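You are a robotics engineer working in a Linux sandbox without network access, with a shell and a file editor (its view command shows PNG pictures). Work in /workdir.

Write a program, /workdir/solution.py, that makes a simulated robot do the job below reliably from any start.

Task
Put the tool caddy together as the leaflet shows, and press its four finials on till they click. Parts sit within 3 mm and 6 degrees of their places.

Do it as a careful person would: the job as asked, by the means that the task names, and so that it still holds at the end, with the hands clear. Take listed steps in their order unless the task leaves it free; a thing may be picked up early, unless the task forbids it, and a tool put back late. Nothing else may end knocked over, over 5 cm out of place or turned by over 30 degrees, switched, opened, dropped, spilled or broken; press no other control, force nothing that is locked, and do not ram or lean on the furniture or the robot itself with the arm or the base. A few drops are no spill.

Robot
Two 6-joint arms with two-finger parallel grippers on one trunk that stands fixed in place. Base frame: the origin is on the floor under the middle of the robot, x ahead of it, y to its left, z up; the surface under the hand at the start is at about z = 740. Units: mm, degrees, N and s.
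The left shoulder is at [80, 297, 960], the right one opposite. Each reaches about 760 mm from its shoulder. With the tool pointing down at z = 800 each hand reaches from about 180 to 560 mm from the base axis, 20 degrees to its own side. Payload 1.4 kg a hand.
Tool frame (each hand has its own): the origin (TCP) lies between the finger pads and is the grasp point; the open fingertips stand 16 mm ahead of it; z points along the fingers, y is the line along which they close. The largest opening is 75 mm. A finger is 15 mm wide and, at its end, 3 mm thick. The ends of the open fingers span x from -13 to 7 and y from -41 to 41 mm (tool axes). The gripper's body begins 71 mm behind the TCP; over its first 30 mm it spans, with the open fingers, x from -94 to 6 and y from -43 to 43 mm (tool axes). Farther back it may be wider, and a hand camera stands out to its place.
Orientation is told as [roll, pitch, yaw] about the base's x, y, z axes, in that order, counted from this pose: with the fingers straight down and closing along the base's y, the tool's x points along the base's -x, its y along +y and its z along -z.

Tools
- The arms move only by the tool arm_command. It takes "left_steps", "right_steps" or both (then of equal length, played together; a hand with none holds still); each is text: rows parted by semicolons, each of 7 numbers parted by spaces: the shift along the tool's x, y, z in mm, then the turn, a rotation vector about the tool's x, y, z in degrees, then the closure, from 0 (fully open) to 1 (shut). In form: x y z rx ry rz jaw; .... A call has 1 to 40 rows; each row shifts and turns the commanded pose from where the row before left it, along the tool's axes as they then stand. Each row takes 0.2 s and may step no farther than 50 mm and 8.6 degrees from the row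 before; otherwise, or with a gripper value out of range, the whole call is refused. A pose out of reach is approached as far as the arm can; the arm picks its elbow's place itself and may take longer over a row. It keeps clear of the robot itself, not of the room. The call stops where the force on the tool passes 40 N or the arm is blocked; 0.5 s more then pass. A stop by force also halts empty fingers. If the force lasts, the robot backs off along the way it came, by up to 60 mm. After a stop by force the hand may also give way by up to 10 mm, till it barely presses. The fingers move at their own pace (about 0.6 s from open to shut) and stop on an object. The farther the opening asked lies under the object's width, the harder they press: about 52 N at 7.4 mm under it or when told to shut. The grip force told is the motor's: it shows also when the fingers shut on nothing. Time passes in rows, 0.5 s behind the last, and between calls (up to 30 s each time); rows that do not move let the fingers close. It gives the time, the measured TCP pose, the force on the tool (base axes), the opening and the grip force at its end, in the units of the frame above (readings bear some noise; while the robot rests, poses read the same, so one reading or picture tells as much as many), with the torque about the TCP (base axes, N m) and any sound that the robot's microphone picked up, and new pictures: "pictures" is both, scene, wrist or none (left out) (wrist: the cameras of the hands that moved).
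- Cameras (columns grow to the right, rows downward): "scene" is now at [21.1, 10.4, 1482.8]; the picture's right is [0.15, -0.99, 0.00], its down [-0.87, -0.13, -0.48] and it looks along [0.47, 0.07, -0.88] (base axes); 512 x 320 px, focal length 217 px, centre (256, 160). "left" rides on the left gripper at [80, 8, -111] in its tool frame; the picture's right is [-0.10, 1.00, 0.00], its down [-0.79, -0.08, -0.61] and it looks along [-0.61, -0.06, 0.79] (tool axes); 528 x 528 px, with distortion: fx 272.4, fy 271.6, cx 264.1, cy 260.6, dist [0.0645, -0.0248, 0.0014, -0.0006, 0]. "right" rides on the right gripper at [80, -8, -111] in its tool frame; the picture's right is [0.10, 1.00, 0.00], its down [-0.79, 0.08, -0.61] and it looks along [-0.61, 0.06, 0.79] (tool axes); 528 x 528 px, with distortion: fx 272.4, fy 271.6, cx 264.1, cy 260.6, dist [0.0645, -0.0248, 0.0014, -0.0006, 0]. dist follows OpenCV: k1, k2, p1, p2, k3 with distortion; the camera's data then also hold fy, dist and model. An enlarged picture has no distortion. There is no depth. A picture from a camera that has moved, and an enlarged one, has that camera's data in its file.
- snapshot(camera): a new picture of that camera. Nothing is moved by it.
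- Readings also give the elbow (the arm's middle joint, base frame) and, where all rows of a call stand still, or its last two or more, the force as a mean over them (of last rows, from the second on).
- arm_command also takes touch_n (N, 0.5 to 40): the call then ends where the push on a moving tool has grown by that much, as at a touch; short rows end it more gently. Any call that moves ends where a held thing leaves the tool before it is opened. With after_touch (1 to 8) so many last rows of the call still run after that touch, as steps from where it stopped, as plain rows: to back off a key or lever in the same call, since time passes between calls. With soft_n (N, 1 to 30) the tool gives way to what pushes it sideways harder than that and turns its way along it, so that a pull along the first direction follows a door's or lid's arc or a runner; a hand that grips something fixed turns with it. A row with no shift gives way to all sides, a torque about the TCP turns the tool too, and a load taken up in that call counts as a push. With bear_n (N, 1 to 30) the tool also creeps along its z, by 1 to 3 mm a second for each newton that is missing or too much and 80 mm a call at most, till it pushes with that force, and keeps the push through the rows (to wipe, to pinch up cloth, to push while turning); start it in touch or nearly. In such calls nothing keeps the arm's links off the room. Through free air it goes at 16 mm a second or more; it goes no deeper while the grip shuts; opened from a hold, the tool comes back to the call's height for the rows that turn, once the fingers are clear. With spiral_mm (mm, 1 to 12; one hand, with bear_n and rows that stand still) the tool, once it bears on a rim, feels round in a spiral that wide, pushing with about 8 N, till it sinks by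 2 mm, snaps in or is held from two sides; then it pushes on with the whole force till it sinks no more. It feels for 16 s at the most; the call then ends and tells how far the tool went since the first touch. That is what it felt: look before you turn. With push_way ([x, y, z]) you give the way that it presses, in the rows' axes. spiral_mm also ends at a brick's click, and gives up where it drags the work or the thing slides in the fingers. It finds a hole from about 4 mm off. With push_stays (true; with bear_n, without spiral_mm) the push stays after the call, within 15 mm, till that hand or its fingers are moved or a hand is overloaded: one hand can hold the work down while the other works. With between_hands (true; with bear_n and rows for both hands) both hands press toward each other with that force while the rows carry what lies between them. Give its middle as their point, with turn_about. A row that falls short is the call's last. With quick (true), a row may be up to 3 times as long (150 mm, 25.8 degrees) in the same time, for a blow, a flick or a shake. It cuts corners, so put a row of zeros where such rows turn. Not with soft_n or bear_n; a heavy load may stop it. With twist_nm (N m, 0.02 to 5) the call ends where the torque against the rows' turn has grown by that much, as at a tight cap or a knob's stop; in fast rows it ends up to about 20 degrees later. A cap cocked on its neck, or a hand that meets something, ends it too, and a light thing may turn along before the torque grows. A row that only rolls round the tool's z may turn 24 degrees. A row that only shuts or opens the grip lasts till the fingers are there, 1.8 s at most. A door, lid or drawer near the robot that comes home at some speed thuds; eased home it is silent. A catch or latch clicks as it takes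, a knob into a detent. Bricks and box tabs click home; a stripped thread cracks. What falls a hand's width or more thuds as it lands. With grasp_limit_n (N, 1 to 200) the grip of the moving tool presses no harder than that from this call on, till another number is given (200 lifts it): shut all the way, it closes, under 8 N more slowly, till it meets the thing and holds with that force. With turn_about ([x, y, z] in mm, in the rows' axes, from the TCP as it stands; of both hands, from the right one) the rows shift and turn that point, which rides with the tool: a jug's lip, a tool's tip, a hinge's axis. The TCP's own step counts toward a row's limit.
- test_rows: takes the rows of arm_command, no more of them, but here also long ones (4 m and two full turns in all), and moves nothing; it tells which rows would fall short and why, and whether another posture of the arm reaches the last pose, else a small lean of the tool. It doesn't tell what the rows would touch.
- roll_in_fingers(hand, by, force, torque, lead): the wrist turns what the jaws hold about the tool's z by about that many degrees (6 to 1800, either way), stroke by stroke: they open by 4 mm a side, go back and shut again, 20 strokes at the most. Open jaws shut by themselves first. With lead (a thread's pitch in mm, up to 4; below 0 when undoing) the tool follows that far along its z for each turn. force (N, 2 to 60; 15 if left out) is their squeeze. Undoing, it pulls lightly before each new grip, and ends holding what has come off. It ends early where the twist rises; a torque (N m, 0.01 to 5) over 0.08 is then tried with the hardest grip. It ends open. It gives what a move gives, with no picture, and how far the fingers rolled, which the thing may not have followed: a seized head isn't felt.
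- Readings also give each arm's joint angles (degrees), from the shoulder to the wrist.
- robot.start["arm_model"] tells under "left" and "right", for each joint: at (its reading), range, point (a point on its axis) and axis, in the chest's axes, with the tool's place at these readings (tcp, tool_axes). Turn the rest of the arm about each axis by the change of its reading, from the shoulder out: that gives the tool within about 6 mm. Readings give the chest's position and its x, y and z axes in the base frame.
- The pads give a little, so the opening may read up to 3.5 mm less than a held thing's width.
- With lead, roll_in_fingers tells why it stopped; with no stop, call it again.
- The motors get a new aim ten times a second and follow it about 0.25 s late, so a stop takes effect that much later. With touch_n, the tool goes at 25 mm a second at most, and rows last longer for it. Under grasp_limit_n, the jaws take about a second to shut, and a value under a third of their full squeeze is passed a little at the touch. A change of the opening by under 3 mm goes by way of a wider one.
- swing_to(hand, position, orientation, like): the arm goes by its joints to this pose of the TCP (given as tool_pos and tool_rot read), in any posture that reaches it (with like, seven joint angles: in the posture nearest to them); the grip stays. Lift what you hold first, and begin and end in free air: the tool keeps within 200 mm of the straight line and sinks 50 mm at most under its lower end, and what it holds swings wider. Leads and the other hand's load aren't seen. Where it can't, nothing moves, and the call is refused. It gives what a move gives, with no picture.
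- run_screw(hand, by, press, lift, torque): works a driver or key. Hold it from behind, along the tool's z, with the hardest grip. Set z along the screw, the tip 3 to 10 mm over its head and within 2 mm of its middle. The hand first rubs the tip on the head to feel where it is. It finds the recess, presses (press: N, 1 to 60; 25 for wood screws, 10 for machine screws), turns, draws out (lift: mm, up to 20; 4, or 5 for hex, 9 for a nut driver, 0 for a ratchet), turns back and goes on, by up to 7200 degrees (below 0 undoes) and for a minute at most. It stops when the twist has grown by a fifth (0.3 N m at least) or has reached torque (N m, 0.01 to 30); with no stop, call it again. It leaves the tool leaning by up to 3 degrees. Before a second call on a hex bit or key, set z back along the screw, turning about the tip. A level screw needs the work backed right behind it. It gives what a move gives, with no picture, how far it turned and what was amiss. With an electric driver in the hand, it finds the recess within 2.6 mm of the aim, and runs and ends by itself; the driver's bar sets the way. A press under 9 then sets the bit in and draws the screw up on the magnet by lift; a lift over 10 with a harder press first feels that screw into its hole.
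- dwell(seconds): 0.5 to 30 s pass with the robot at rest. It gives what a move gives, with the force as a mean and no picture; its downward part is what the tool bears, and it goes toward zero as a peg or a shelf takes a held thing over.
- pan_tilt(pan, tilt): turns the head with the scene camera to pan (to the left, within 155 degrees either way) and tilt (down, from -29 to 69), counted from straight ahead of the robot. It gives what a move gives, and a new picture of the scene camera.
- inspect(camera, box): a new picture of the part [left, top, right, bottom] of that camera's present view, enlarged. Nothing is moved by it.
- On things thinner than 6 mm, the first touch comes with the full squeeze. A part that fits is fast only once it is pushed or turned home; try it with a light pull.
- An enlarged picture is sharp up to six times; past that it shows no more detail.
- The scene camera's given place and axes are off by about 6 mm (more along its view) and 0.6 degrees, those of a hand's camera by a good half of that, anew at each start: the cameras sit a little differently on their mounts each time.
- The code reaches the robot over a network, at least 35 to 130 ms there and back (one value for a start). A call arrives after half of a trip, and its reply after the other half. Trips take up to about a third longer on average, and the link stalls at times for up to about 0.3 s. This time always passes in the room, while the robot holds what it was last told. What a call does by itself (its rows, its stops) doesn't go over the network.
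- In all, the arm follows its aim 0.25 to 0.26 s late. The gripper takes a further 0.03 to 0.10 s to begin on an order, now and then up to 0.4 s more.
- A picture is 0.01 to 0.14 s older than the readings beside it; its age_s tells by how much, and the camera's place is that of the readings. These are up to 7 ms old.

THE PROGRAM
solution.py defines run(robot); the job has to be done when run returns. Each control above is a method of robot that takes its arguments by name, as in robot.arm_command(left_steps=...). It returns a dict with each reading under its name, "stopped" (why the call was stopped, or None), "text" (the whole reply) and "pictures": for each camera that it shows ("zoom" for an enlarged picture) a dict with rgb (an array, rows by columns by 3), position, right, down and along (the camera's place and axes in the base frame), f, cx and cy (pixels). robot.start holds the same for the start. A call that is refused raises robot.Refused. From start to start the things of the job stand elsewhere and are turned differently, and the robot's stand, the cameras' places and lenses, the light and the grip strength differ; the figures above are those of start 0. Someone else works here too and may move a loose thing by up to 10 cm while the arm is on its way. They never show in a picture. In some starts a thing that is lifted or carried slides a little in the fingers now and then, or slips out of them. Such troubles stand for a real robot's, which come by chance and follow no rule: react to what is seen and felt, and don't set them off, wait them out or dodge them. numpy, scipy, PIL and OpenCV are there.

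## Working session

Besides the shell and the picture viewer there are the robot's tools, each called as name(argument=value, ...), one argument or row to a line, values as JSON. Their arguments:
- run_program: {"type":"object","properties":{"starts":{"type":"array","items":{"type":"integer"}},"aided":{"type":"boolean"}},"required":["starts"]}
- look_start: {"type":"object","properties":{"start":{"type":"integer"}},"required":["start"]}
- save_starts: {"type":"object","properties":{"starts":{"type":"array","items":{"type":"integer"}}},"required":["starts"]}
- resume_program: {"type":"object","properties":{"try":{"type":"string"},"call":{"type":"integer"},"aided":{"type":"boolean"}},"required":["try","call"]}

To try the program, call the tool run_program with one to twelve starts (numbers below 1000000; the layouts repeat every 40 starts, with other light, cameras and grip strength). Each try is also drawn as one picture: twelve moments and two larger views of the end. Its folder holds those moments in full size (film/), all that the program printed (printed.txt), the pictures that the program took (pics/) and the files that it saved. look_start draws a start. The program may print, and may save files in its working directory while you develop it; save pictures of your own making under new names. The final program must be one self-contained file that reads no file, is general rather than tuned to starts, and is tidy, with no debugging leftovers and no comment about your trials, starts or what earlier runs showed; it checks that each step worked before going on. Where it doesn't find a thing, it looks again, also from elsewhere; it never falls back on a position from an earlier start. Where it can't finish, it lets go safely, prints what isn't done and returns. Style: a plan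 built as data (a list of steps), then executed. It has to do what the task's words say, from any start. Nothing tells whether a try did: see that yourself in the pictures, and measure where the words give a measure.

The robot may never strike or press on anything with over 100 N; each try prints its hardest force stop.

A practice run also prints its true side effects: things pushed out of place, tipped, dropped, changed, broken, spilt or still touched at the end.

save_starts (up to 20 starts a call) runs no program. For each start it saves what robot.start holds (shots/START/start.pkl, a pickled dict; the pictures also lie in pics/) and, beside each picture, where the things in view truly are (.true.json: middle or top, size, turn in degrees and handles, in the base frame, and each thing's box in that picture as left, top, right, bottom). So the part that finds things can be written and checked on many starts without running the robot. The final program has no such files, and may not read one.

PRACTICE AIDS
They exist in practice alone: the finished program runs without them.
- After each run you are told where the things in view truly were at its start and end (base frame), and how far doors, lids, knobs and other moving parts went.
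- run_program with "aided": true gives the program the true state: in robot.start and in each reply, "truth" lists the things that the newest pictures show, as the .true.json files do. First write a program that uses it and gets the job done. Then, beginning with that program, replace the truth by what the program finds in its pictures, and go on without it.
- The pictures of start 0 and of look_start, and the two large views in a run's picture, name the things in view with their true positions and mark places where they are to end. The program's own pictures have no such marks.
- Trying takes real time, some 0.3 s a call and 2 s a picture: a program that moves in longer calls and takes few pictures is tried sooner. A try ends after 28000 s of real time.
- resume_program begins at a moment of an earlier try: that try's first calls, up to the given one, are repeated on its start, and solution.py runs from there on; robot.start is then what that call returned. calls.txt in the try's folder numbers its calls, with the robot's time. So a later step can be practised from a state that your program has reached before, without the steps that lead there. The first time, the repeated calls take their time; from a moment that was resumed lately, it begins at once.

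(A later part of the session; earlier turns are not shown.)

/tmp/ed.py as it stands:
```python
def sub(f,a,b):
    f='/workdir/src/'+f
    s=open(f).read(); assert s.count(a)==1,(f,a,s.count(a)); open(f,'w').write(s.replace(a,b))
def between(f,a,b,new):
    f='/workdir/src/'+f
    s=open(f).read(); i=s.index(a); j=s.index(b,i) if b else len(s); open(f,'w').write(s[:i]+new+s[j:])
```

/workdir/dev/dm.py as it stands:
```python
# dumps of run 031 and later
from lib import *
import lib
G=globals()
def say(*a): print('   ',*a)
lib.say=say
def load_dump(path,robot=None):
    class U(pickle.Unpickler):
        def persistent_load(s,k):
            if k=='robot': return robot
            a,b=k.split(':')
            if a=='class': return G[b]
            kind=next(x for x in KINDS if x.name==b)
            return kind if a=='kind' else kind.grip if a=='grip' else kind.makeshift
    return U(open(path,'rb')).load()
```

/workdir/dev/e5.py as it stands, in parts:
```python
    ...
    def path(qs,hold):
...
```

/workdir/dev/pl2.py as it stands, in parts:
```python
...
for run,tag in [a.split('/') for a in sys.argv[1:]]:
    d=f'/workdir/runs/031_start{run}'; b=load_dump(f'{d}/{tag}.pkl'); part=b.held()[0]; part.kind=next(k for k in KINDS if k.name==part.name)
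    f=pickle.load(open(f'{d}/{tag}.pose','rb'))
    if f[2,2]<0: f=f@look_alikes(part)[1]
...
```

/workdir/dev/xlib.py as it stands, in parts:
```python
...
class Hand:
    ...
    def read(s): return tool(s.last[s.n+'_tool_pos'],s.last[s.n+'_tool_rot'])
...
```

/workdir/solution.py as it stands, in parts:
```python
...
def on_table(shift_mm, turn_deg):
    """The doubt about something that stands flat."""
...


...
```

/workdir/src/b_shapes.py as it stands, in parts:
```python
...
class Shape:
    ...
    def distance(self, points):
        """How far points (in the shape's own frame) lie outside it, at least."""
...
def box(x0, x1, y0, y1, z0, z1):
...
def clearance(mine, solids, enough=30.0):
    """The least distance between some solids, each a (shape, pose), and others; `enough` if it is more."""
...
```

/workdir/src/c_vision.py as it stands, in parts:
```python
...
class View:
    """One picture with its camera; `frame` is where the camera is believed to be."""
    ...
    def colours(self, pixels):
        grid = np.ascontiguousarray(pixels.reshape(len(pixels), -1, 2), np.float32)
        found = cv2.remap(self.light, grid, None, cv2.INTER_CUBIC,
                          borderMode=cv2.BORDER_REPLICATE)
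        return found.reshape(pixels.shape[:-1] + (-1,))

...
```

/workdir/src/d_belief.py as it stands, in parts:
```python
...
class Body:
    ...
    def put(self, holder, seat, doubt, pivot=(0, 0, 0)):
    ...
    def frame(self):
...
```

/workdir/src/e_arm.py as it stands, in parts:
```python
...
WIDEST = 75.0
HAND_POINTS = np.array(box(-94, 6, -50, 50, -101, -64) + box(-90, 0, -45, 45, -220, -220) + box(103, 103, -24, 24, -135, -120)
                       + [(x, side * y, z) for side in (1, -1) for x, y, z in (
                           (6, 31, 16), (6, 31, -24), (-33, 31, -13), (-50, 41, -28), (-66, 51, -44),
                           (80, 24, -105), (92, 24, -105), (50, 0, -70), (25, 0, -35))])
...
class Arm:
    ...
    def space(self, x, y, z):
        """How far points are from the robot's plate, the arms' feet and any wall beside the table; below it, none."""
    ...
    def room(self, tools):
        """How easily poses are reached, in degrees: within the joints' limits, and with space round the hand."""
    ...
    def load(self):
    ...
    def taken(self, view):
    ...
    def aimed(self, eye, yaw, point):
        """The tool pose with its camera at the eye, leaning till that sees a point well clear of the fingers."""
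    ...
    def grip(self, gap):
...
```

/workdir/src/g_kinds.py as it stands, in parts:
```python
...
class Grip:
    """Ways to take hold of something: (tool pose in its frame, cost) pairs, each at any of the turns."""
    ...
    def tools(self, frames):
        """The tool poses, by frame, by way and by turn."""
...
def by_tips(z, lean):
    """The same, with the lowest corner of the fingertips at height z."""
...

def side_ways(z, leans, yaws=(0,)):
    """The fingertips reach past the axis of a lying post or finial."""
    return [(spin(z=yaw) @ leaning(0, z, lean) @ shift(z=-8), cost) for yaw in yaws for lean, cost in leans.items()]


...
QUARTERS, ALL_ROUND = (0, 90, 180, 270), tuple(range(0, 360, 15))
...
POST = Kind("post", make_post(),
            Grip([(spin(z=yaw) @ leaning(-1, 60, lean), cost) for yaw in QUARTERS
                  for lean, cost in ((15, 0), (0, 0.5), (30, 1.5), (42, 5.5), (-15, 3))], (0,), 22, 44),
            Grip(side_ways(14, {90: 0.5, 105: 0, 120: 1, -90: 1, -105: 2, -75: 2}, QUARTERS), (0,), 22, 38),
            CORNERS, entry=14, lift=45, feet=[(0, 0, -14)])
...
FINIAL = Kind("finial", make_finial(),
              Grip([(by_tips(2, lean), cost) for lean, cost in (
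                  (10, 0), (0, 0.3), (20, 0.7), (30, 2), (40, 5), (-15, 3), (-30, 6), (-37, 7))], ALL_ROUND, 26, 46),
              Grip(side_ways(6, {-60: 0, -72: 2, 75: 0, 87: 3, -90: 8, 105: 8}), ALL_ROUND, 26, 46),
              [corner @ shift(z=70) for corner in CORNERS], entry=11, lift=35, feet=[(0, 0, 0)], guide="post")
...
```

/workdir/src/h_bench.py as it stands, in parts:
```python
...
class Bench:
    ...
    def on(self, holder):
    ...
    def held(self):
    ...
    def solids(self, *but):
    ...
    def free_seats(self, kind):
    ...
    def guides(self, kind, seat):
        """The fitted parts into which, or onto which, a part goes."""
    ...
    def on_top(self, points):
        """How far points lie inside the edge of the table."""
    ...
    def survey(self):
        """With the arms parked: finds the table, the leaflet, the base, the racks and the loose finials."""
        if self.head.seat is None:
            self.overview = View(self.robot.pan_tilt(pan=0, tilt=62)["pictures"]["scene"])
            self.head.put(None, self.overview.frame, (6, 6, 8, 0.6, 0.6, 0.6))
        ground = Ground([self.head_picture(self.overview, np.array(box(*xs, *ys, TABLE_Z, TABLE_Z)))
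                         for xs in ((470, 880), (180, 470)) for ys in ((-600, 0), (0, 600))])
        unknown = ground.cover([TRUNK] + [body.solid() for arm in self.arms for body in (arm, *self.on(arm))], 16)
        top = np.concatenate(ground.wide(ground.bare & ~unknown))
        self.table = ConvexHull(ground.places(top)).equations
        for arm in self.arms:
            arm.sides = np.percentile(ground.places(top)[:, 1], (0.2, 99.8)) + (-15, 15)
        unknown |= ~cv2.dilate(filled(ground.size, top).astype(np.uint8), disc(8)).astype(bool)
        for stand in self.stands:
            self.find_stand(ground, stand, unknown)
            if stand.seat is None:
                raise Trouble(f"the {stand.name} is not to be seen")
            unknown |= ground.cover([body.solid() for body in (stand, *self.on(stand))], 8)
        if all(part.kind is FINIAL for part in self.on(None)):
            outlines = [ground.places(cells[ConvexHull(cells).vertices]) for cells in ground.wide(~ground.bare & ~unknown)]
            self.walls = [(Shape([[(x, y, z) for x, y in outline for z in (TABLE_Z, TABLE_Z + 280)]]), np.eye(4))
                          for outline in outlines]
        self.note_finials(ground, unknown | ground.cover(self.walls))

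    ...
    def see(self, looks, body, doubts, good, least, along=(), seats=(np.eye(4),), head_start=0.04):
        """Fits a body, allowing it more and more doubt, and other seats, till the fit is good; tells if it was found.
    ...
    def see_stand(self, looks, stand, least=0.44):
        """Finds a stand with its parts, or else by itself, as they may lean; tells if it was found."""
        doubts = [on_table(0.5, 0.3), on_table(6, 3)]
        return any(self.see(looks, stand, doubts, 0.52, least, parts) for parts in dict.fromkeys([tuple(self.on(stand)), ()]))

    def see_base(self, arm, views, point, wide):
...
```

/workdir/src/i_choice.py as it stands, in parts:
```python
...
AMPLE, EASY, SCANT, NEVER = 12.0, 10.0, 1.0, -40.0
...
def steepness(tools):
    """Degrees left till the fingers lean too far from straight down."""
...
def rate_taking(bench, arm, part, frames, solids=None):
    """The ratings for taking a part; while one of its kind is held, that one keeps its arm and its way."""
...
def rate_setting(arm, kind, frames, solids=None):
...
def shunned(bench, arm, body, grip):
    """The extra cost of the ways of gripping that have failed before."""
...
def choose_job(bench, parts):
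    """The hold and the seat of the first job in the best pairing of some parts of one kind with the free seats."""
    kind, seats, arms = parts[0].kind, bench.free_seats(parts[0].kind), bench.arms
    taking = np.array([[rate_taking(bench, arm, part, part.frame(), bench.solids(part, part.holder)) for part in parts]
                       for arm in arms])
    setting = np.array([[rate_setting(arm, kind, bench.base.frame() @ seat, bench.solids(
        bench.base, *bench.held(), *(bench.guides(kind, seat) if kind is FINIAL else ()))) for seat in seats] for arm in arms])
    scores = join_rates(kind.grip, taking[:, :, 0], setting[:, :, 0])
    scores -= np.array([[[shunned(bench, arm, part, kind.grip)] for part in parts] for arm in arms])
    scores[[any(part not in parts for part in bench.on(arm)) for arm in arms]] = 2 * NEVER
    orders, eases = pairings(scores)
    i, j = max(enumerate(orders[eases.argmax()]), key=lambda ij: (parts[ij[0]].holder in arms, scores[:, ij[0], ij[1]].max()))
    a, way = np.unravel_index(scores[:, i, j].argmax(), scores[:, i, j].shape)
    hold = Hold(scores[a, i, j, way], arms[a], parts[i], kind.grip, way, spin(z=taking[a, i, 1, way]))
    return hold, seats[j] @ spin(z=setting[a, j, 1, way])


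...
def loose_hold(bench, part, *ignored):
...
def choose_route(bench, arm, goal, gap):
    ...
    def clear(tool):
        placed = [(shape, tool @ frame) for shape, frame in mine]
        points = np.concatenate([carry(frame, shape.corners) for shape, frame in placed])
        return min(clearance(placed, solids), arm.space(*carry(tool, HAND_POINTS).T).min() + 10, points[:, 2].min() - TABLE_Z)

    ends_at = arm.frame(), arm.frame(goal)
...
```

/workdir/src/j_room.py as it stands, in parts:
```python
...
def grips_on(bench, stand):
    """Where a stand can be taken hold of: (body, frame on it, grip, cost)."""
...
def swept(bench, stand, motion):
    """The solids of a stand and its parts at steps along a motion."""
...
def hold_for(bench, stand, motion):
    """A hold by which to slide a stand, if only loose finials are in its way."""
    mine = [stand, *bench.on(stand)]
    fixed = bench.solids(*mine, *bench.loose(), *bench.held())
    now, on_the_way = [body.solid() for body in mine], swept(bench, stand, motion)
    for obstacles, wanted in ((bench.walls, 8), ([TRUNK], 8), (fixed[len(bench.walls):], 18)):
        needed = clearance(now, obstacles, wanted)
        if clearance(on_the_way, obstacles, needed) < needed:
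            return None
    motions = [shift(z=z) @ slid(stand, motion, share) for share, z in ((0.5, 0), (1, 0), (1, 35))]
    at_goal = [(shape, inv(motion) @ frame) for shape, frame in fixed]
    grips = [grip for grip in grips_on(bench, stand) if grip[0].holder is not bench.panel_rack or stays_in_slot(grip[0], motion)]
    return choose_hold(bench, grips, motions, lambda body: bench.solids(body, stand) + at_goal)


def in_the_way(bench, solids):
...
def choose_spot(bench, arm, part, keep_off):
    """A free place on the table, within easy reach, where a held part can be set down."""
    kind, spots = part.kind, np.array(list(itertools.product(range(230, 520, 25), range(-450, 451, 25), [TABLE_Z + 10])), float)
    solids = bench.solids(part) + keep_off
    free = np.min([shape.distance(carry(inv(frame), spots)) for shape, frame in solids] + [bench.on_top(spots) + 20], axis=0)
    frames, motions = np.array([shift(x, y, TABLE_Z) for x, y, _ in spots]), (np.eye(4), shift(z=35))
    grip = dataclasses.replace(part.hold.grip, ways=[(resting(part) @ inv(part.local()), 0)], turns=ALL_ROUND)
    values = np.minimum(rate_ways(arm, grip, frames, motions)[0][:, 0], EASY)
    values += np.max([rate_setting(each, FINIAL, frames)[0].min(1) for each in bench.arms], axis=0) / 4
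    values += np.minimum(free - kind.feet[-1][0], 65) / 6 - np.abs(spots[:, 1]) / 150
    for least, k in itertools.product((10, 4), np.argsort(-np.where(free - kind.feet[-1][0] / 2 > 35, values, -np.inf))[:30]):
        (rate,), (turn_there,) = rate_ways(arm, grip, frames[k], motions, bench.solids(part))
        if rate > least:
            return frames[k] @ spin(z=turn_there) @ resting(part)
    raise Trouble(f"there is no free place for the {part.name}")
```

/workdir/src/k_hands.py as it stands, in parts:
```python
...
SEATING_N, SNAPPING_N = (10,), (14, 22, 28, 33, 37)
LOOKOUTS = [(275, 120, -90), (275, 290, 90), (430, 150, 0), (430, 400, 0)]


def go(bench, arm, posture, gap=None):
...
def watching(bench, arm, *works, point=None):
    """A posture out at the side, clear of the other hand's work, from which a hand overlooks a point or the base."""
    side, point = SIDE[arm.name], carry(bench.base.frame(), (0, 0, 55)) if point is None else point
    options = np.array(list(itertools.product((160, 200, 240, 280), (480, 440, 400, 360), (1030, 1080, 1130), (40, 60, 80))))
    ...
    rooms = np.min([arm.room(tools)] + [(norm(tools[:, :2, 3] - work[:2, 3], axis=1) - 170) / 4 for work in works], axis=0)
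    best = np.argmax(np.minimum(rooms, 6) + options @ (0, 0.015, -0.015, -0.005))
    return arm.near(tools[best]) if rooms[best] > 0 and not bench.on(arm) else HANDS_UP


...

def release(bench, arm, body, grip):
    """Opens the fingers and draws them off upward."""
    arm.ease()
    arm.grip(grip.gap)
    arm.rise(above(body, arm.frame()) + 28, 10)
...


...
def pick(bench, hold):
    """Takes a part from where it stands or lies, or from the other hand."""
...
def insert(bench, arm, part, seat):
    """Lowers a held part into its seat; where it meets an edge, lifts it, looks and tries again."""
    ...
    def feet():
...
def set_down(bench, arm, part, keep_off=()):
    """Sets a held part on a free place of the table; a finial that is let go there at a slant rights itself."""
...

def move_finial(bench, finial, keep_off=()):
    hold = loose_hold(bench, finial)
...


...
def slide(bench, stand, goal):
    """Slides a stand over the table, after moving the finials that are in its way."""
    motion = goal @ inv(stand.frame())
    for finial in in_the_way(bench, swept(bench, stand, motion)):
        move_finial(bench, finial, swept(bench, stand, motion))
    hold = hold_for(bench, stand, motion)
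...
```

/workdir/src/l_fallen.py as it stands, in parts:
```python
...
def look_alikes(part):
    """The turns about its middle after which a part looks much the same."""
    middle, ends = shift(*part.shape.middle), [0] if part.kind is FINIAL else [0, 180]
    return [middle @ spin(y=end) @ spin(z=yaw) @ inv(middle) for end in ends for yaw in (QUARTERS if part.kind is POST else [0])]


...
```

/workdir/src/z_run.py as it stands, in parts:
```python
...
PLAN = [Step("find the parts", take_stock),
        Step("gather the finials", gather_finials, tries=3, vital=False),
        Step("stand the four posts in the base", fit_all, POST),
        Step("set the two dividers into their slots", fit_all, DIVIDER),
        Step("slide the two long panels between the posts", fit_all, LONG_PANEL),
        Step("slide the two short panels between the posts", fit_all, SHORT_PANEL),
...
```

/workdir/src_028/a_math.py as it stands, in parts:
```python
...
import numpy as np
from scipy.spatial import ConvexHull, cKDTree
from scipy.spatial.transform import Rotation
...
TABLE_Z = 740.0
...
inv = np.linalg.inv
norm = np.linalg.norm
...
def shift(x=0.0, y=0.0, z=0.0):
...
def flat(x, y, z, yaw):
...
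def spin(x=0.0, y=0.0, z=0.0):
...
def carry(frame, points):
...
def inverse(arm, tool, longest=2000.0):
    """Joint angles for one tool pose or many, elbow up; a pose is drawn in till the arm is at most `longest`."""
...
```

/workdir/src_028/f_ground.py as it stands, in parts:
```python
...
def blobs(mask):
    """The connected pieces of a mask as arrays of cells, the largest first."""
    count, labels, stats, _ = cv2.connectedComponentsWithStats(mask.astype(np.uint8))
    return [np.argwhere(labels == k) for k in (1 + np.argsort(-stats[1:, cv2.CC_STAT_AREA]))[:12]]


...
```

```bash
cd /workdir/dev; cat > /tmp/t1.py <<'EOF'
import sys; sys.path.insert(0,'/workdir/dev')
from dm import *
for run,tag in (('249','l2'),('250','h1')):
    d=f'/workdir/runs/031_start{run}'; b=load_dump(f'{d}/{tag}.pkl'); part=b.held()[0]
    f=pickle.load(open(f'{d}/{tag}.pose','rb'))
    if f[2,2]<0: f=f@look_alikes(part)[1]
    part.put(None,f,[0.3]*6,part.shape.middle)
    for arm in b.arms:
        print(arm.name,rate_taking(b,arm,part,f)[0],rate_taking(b,arm,part,f,b.solids(part))[0])
        print('  set',[rate_setting(arm,part.kind,b.base.frame()@s)[0][:4] for s in b.free_seats(part.kind)])
        T=part.kind.grip.tools(f)[:4]
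        print(inverse(arm.name,T).reshape(-1,6).round(), steepness(T).ravel(), arm.room(T).ravel())
EOF
python /tmp/t1.py
```

```text
left [-20.72 -26.58  -4.68  -8.79 -27.3  -33.19  -9.42 -12.92 -25.68 -25.42  -4.8   -8.83 -26.7  -32.69  -9.79 -12.89] [-20.72 -26.58  -4.68  -8.79 -27.3  -33.19  -9.42 -12.92 -25.68 -25.42  -4.8   -8.83 -26.7  -32.69  -9.79 -12.89]
  set [array([12.15,  9.28, 12.26,  6.35])]
[[  35.   67.   37.  109.   55. -139.]
 [  35.   57.   54.   83.   72.   50.]
 [  38.   54.   58.   90.   62. -130.]
 [  33.   70.   36.   98.   64.   44.]
 [  33.   83.   14.  130.   50. -149.]
 [  38.   48.   67.   72.   81.   55.]
 [  42.   45.   71.   76.   71. -123.]
 [  31.   85.   14.  117.   57.   37.]] [11.3 35.3 23.3 23.3 -0.7 47.3 35.3 11.3] [-23.48   3.21 -13.1  -13.17 -43.03  14.97  -5.98 -29.1 ]
right [-33.96 -40.   -26.35 -40.   -34.73 -40.   -27.08 -40.   -33.18 -40.   -25.47 -40.   -33.95 -40.   -26.2  -40.  ] [-33.96 -40.   -26.35 -40.   -34.73 -40.   -27.08 -40.   -33.18 -40.   -25.47 -40.   -33.95 -40.   -26.2  -40.  ]
  set [array([ 12.4 ,   5.9 ,  12.41, -22.8 ])]
[[  40.   81.   14.  130.   73. -164.]
 [  40.   78.   14.  109.   81.   22.]
 [  42.   68.   32.  112.   76. -159.]
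 [  39.   82.   14.  117.   77.   18.]
 [  39.   85.   14.  138.   71. -168.]
 [  42.   56.   53.   82.   85.   24.]
 [  43.   50.   62.   88.   80. -155.]
 [  38.   86.   14.  124.   74.   15.]] [11.3 35.3 23.3 23.3 -0.7 47.3 35.3 11.3] [-48.05 -24.61 -43.67 -32.44 -54.34  -1.46 -39.57 -40.33]
left [ -7.12 -31.38  11.96 -38.8  -26.59 -34.27  -4.41 -40.  ] [ -7.12 -31.38  11.96 -38.8  -26.59 -34.27  -4.41 -40.  ]
  set [array([12.49, 12.35, 12.23,  4.05])]
[[  40.   51.   62.   79.   89.   14.]
 [  40.   60.   47.  108.   84. -167.]
 [  39.   68.   33.  101.   87.   13.]
 [  41.   45.   71.   87.   86. -165.]
 [  41.   38.   81.   61.   92.   15.]
 [  39.   80.   14.  133.   82. -169.]
 [  38.   82.   14.  119.   85.   12.]
 [  42.   33.   89.   69.   89. -163.]] [46.81 22.98 34.94 34.94 55.5  11.   22.98 46.81] [ 11.24 -47.99  -9.57 -45.7   28.71 -50.4  -29.76 -43.63]
right [ -4.68  -8.01   3.4    2.17 -22.2  -26.29 -18.98 -13.02] [ -4.68  -8.01   3.4    2.17 -22.2  -26.29 -18.98 -13.02]
  set [array([11.94, 11.14, 11.98, 11.95])]
[[  41.   50.   63.   70.   79.   66.]
 [  41.   54.   56.   84.   57. -118.]
 [  38.   57.   54.   78.   69.   61.]
 [  45.   47.   66.   73.   68. -111.]
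 [  45.   44.   70.   63.   90.   70.]
 [  38.   65.   39.  100.   48. -127.]
 [  35.   67.   40.   90.   59.   55.]
 [  49.   42.   74.   65.   79. -105.]] [46.81 22.98 34.94 34.94 55.5  11.   22.98 46.81] [ 14.82  -0.31   5.68   7.03  21.72 -18.49  -8.01  12.76]
```

```bash
cd /workdir; awk 'length>124{print FNR": "$0}' solution.py; python - <<'EOF'
import ast,re,collections
src=open('solution.py').read(); t=ast.parse(src)
names=collections.Counter(re.findall(r'[A-Za-z_]\w*',src))
for n in ast.walk(t):
    if isinstance(n,(ast.FunctionDef,ast.ClassDef)) and names[n.name]<2: print('unused def',n.name)
    if isinstance(n,ast.Name) and isinstance(n.ctx,ast.Store) and names[n.id]<2: print('unused',n.id)
    if isinstance(n,ast.Attribute) and isinstance(n.ctx,ast.Store) and names[n.attr]<2: print('unused attr',n.attr)
    if isinstance(n,ast.alias) and names[n.name.split('.')[-1]]<2 and not n.asname: print('unused import',n.name)
    if isinstance(n,ast.FunctionDef):
        loads={x.id for x in ast.walk(n) if isinstance(x,ast.Name) and isinstance(x.ctx,ast.Load)}
        for x in ast.walk(n):
            if isinstance(x,ast.Name) and isinstance(x.ctx,ast.Store) and x.id not in loads and x.id!='_': print('local',n.name,x.id)
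        for a in n.args.args:
            if a.arg not in loads and a.arg not in('self','_'): print('arg',n.name,a.arg)
EOF
```

```text
224: def make_handle(half=79, z1=70.3, x2=56.8, z2=110.9, x3=50.2, z3=118.3, x4=38.2, top=122, n=3.75, nz=27, hx=30.5, h0=84.7, h1=105):
264:     lines = [[(5.23, 2.95, 14.78), (5.48, 7.84, -13.33), (-0.46, 27.95, -44.22)], [(5.23, -0.3, 15.18), (5.23, 3.25, 15.18)],
666: SAG = np.array([[0, 0, 0, 0], [0.24, 0.15, -0.05, 0], [0, 0.56, -0.17, 0], [0, 0, -0.39, 0], [0, 0, 0, -0.18], [0, 0, 0, 0]])
672: HAND_POINTS = np.array(box(-94, 6, -50, 50, -101, -64) + box(-90, 0, -45, 45, -220, -220) + box(103, 103, -24, 24, -135, -120)
694:         self.levers = np.array([(forward(name, usual + unit) - forward(name, usual - unit))[:3, 3] / 2 for unit in np.eye(6)])
765:         return self.taken(View(self.robot.inspect(camera=self.name, box=np.r_[corner, corner + size].tolist())["pictures"]["zoom"]))
1051:     leans = {(0, 0): 0, (0, -15): 1.5, (0, 15): 1} | ({(0, 30): 3, (180, 15): 2, (180, 0): 3, (180, 30): 4} if roomy else {})
1052:     return Grip([(shift(z=(low + high) / 2) @ spin(x=90) @ spin(z=end) @ flat(x, 0, 0, yaw) @ by_tips(-3, lean), cost + more)
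1310:         return any(self.see(looks, stand, doubts, 0.52, least, parts) for parts in dict.fromkeys([tuple(self.on(stand)), ()]))
1389:     rates = np.minimum(np.minimum(rooms, steepness(tools)), AMPLE) + 0.02 * rooms - 0.004 * np.abs(inverse(arm.name, tools)[..., 5])
1440:         bench.base, *bench.held(), *(bench.guides(kind, seat) if kind is FINIAL else ()))) for seat in seats] for arm in arms])
1445:     i, j = max(enumerate(orders[eases.argmax()]), key=lambda ij: (parts[ij[0]].holder in arms, scores[:, ij[0], ij[1]].max()))
1479:     merits = np.minimum(rate_setting(taker, part.kind, seats)[0].max(0), EASY) - grip.costs - shunned(bench, taker, part, grip)
1486:         rooms = np.min([offers, taker.room(tools), taker.room(tools @ shift(z=-80)), steepness(tools) - 10, wrists / 12], axis=0)
1506:         return min(clearance(placed, solids), arm.space(*carry(tool, HAND_POINTS).T).min() + 10, points[:, 2].min() - TABLE_Z)
1581:             + [(part, np.eye(4), part.kind.grip, 4 + norm(part.seat[:2, 3]) / 100) for part in parts if part.kind is not FINIAL])
1614:     grips = [grip for grip in grips_on(bench, stand) if grip[0].holder is not bench.panel_rack or stays_in_slot(grip[0], motion)]
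1653:                 if free(hold, [(body.shape, motion @ body.frame()) for body in mine], 15) and hold_for(bench, stand, motion):
1668:     kind, spots = part.kind, np.array(list(itertools.product(range(230, 520, 25), range(-450, 451, 25), [TABLE_Z + 10])), float)
1670:     free = np.min([shape.distance(carry(inv(frame), spots)) for shape, frame in solids] + [bench.on_top(spots) + 20], axis=0)
1676:     for least, k in itertools.product((10, 4), np.argsort(-np.where(free - kind.feet[-1][0] / 2 > 35, values, -np.inf))[:30]):
1702:     options = np.array(list(itertools.product((160, 200, 240, 280), (480, 440, 400, 360), (1030, 1080, 1130), (40, 60, 80))))
2008:     return [middle @ spin(y=end) @ spin(z=yaw) @ inv(middle) for end in ends for yaw in (QUARTERS if part.kind is POST else [0])]
local blobs count
arg release bench
unused import cKDTree
unused def __getitem__
unused def __post_init__
```

```bash
cd /workdir; python - <<'EOF'
exec(open('/tmp/ed.py').read())
sub('a_math.py','ConvexHull, cKDTree','ConvexHull')
sub('f_ground.py','count, labels, stats, _ =','_, labels, stats, _ =')
sub('k_hands.py','def release(bench, arm, body, grip)','def release(arm, body, grip)')
s=open('/workdir/src/k_hands.py').read().replace('release(bench, arm,','release(arm,'); open('/workdir/src/k_hands.py','w').write(s)
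sub('b_shapes.py','top=122, n=3.75, nz=27,','top=122,\n                n=3.75, nz=27,')
sub('b_shapes.py','(-0.46, 27.95, -44.22)], [(5.23','(-0.46, 27.95, -44.22)],\n             [(5.23')
sub('e_arm.py','[0, 0.56, -0.17, 0], [0, 0, -0.39, 0]','[0, 0.56, -0.17, 0],\n                [0, 0, -0.39, 0]')
sub('e_arm.py','''-220, -220) + box(103, 103, -24, 24, -135, -120)
''','''-220, -220)
                       + box(103, 103, -24, 24, -135, -120)
''')
sub('e_arm.py','''[:3, 3] / 2 for unit in np.eye(6)])''','''[:3, 3] / 2
                                for unit in np.eye(6)])''')
sub('e_arm.py','''        return self.taken(View(self.robot.inspect(camera=self.name, box=np.r_[corner, corner + size].tolist())["pictures"]["zoom"]))
''','''        reply = self.robot.inspect(camera=self.name, box=np.r_[corner, corner + size].tolist())
        return self.taken(View(reply["pictures"]["zoom"]))
''')
between('g_kinds.py','    leans = {(0, 0): 0, (0, -15)','def side_ways','''    leans = {(0, 0): 0, (0, -15): 1.5, (0, 15): 1}
    if roomy:
        leans |= {(0, 30): 3, (180, 15): 2, (180, 0): 3, (180, 30): 4}
    face = shift(z=(low + high) / 2) @ spin(x=90)
    return Grip([(face @ spin(z=end) @ flat(x, 0, 0, yaw) @ by_tips(-3, lean), cost + more)
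                 for x, cost in spots.items() for end in (0, 180) for (yaw, lean), more in leans.items()],
                (0, 180), high - low, min(high - low + 16, WIDEST))


''')
sub('h_bench.py','''        doubts = [on_table(0.5, 0.3), on_table(6, 3)]
        return any(self.see(looks, stand, doubts, 0.52, least, parts) for parts in dict.fromkeys([tuple(self.on(stand)), ()]))
''','''        doubts, groups = [on_table(0.5, 0.3), on_table(6, 3)], dict.fromkeys([tuple(self.on(stand)), ()])
        return any(self.see(looks, stand, doubts, 0.52, least, parts) for parts in groups)
''')
sub('i_choice.py','''    rates = np.minimum(np.minimum(rooms, steepness(tools)), AMPLE) + 0.02 * rooms - 0.004 * np.abs(inverse(arm.name, tools)[..., 5])
''','''    rolls = np.abs(inverse(arm.name, tools)[..., 5])
    rates = np.minimum(np.minimum(rooms, steepness(tools)), AMPLE) + 0.02 * rooms - 0.004 * rolls
''')
sub('i_choice.py','''    setting = np.array([[rate_setting(arm, kind, bench.base.frame() @ seat, bench.solids(
        bench.base, *bench.held(), *(bench.guides(kind, seat) if kind is FINIAL else ()))) for seat in seats] for arm in arms])
''','''    round_seats = [bench.solids(bench.base, *bench.held(), *(bench.guides(kind, seat) if kind is FINIAL else ()))
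                   for seat in seats]
    setting = np.array([[rate_setting(arm, kind, bench.base.frame() @ seat, solids)
                         for seat, solids in zip(seats, round_seats)] for arm in arms])
''')
sub('i_choice.py','''    i, j = max(enumerate(orders[eases.argmax()]), key=lambda ij:''','''    i, j = max(enumerate(orders[eases.argmax()]),
               key=lambda ij:''')
sub('i_choice.py','''    merits = np.minimum(rate_setting(taker, part.kind, seats)[0].max(0), EASY) - grip.costs - shunned(bench, taker, part, grip)
''','''    merits = np.minimum(rate_setting(taker, part.kind, seats)[0].max(0), EASY)
    merits -= grip.costs + shunned(bench, taker, part, grip)
''')
sub('i_choice.py','''taker.room(tools @ shift(z=-80)), steepness(tools) - 10, wrists / 12], axis=0)''','''taker.room(tools @ shift(z=-80)),
                        steepness(tools) - 10, wrists / 12], axis=0)''')
sub('i_choice.py','''        points = np.concatenate([carry(frame, shape.corners) for shape, frame in placed])
        return min(clearance(placed, solids), arm.space(*carry(tool, HAND_POINTS).T).min() + 10, points[:, 2].min() - TABLE_Z)
''','''        space = arm.space(*carry(tool, HAND_POINTS).T).min()
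        return min(clearance(placed, solids), space + 10, min(map(lowest, placed)) - TABLE_Z)
''')
sub('j_room.py','''norm(part.seat[:2, 3]) / 100) for part in parts if part.kind is not FINIAL])''','''norm(part.seat[:2, 3]) / 100)
               for part in parts if part.kind is not FINIAL])''')
sub('j_room.py','''    grips = [grip for grip in grips_on(bench, stand) if grip[0]''','''    grips = [grip for grip in grips_on(bench, stand)
             if grip[0]''')
sub('j_room.py','''                if free(hold, [(body.shape, motion @ body.frame()) for body in mine], 15) and hold_for(bench, stand, motion):
''','''                moved = [(body.shape, motion @ body.frame()) for body in mine]
                if free(hold, moved, 15) and hold_for(bench, stand, motion):
''')
sub('j_room.py','''    kind, spots = part.kind, np.array(list(itertools.product(range(230, 520, 25), range(-450, 451, 25), [TABLE_Z + 10])), float)
    solids = bench.solids(part) + keep_off
    free = np.min([shape.distance(carry(inv(frame), spots)) for shape, frame in solids] + [bench.on_top(spots) + 20], axis=0)
''','''    spots = np.array(list(itertools.product(range(230, 520, 25), range(-450, 451, 25), [TABLE_Z + 10])), float)
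    half, solids = part.kind.feet[-1][0], bench.solids(part) + keep_off
    free = np.min([shape.distance(carry(inv(frame), spots)) for shape, frame in solids], axis=0)
    free = np.minimum(free, bench.on_top(spots) + 20)
''')
sub('j_room.py','free - kind.feet[-1][0], 65','free - half, 65')
sub('j_room.py','free - kind.feet[-1][0] / 2 > 35','free - half / 2 > 35')
sub('k_hands.py','''    options = np.array(list(itertools.product((160, 200, 240, 280), (480, 440, 400, 360), (1030, 1080, 1130), (40, 60, 80))))
    tools = np.array([arm.aimed(np.array([x, side * y, z]), -side * yaw, point) for x, y, z, yaw in options])
''','''    tools = np.array([arm.aimed(np.array([x, side * y, z]), -side * yaw, point) for x, y, z, yaw in OUTPOSTS])
''')
sub('k_hands.py','options @ (0, 0.015','OUTPOSTS @ (0, 0.015')
sub('k_hands.py','(430, 400, 0)]\n','''(430, 400, 0)]
OUTPOSTS = np.array(list(itertools.product((160, 200, 240, 280), (480, 440, 400, 360), (1030, 1080, 1130), (40, 60, 80))))
''')
sub('l_fallen.py','''    middle, ends = shift(*part.shape.middle), [0] if part.kind is FINIAL else [0, 180]
    return [middle @ spin(y=end) @ spin(z=yaw) @ inv(middle) for end in ends for yaw in (QUARTERS if part.kind is POST else [0])]
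''','''    middle = shift(*part.shape.middle)
    flips, yaws = [0] if part.kind is FINIAL else [0, 180], QUARTERS if part.kind is POST else [0]
    return [middle @ spin(y=flip) @ spin(z=yaw) @ inv(middle) for flip in flips for yaw in yaws]
''')
sub('c_vision.py','''cv2.INTER_CUBIC,
                          borderMode=cv2.BORDER_REPLICATE)''','''cv2.INTER_CUBIC, borderMode=cv2.BORDER_REPLICATE)''')
sub('k_hands.py','move_finial(bench, finial, swept(bench, stand, motion))','move_aside(bench, finial, swept(bench, stand, motion))')
s=open('/workdir/src/k_hands.py').read().replace('move_finial','move_aside')
s=s.replace('''def move_aside(bench, finial, keep_off=()):
    hold = loose_hold(bench, finial)
    if hold:
        pick(bench, hold)
        set_down(bench, hold.arm, finial, keep_off)
''','''def move_aside(bench, part, keep_off=()):
    hold = loose_hold(bench, part)
    if hold:
        pick(bench, hold)
        set_down(bench, hold.arm, part, keep_off)
''').replace('''after moving the finials that are in its way."""
    motion = goal @ inv(stand.frame())
    for finial in in_the_way(bench, swept(bench, stand, motion)):
        move_aside(bench, finial,''','''after moving the loose parts that are in its way."""
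    motion = goal @ inv(stand.frame())
    for part in in_the_way(bench, swept(bench, stand, motion)):
        move_aside(bench, part,''')
open('/workdir/src/k_hands.py','w').write(s)
sub('j_room.py','if only loose finials are in its way','if only loose parts are in its way')
EOF
./build.sh final; awk 'length>124{print FNR": "$0}' solution.py; head -30 solution.py | head -14; cd dev; python pl.py 5/p3 12/l1 17/h1 0/d1 2>&1 | cut -c1-150
```

```text
2277 solution.py
import contextlib
import dataclasses
import functools
import itertools

import cv2
import numpy as np
from scipy.spatial import ConvexHull
from scipy.spatial.transform import Rotation

# ----------------------------------------------------------------------------
# Poses (4 x 4, mm and degrees) and the arm's kinematics
# ----------------------------------------------------------------------------

5/p3 [467.76 184.95 752.09] [ 0.43 -0.9   0.01] low 0.8228613475156408 base [331.95 149.75]
  job -50.0
  way made None 0s
  hold 7.0 left False 18 [459.28 202.64 759.93] [ 0.01 -0.01 -1.  ] clear 6.6 0s
  over 23.5 2 [ 427.26 -152.48  930.45] [ 0.34 -0.94 -0.  ] [ 43.46  40.22 112.01 -62.59  62.09  -0.27] taker [ 0.47  0.17 -0.87] [21.42  7.55 99.2  4
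  then job 10.5 right [-83.  53.   0.]
0/d1 [418.21  33.58 769.48] [ 0.3  -0.88  0.36] low 14.304570981254756 base [405.54  77.67]
  job -20.7
  way made None 0s
  hold -0.2 left False 7 [449.35  49.53 782.54] [ 0.14 -0.33 -0.93] clear -3.0 0s
  over 27.7 2 [ 422.18 -129.51  930.08] [ 0.98 -0.17 -0.  ] [ 58.28  42.3  114.68 -63.51 136.7   56.3 ] taker [ 0.03  0.19 -0.98] [  8.15  18.67 100.6
  then job 11.1 right [-28.   0.  -7.]
12/l1 [ 409.97 -180.31  742.17] [-0.01 -1.    0.  ] low -0.9449033221408172 base [378.86 -24.32]
  job -50.0
  way made None 0s
  hold 9.2 right False 7 [ 444.99 -180.69  755.13] [-0. -0. -1.] clear 17.1 0s
  over 28.3 8 [295.   147.78 914.45] [ 0.    0.94 -0.34] [ 56.53  23.92 132.16 -42.86  58.43 -98.78] taker [ 0.21 -0.33 -0.92] [ 14.37   0.81 118.09  
  then job 8.3 left [  0. -53.   0.]
17/h1 [306.76 120.68 827.75] [-0.52  0.86 -0.  ] low 84.66308252807073 base [335.64  69.28]
  job -42.4
  way made None 0s
  hold 9.3 left False 0 [299.37 177.52 840.74] [ 0. -0. -1.] clear 25.2 0s
  over 21.6 6 [410.35 -93.26 963.78] [ 0.32 -0.88 -0.34] [ 44.4   18.95 124.53 -30.21  64.69 -98.17] taker [ 0.28  0.43 -0.86] [21.04 21.12 86.79 46.7
  then job 9.0 right [0. 0. 0.]
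```

```bash
cd /workdir; python - <<'EOF'
exec(open('/tmp/ed.py').read())
sub('a_math.py','import contextlib\n','''"""Puts the tool caddy together with two arms, in the order of its leaflet.

The parts are found by fitting their edges to the pictures, and one filter keeps what is known of them and of the
arms' errors. PLAN, at the end of the file, lists the steps; each is checked, and tried anew after trouble.
"""
import contextlib
''')
EOF
rm -rf src_032; cp -r src src_032; ./build.sh dev
```

```text
2356 solution.py
```

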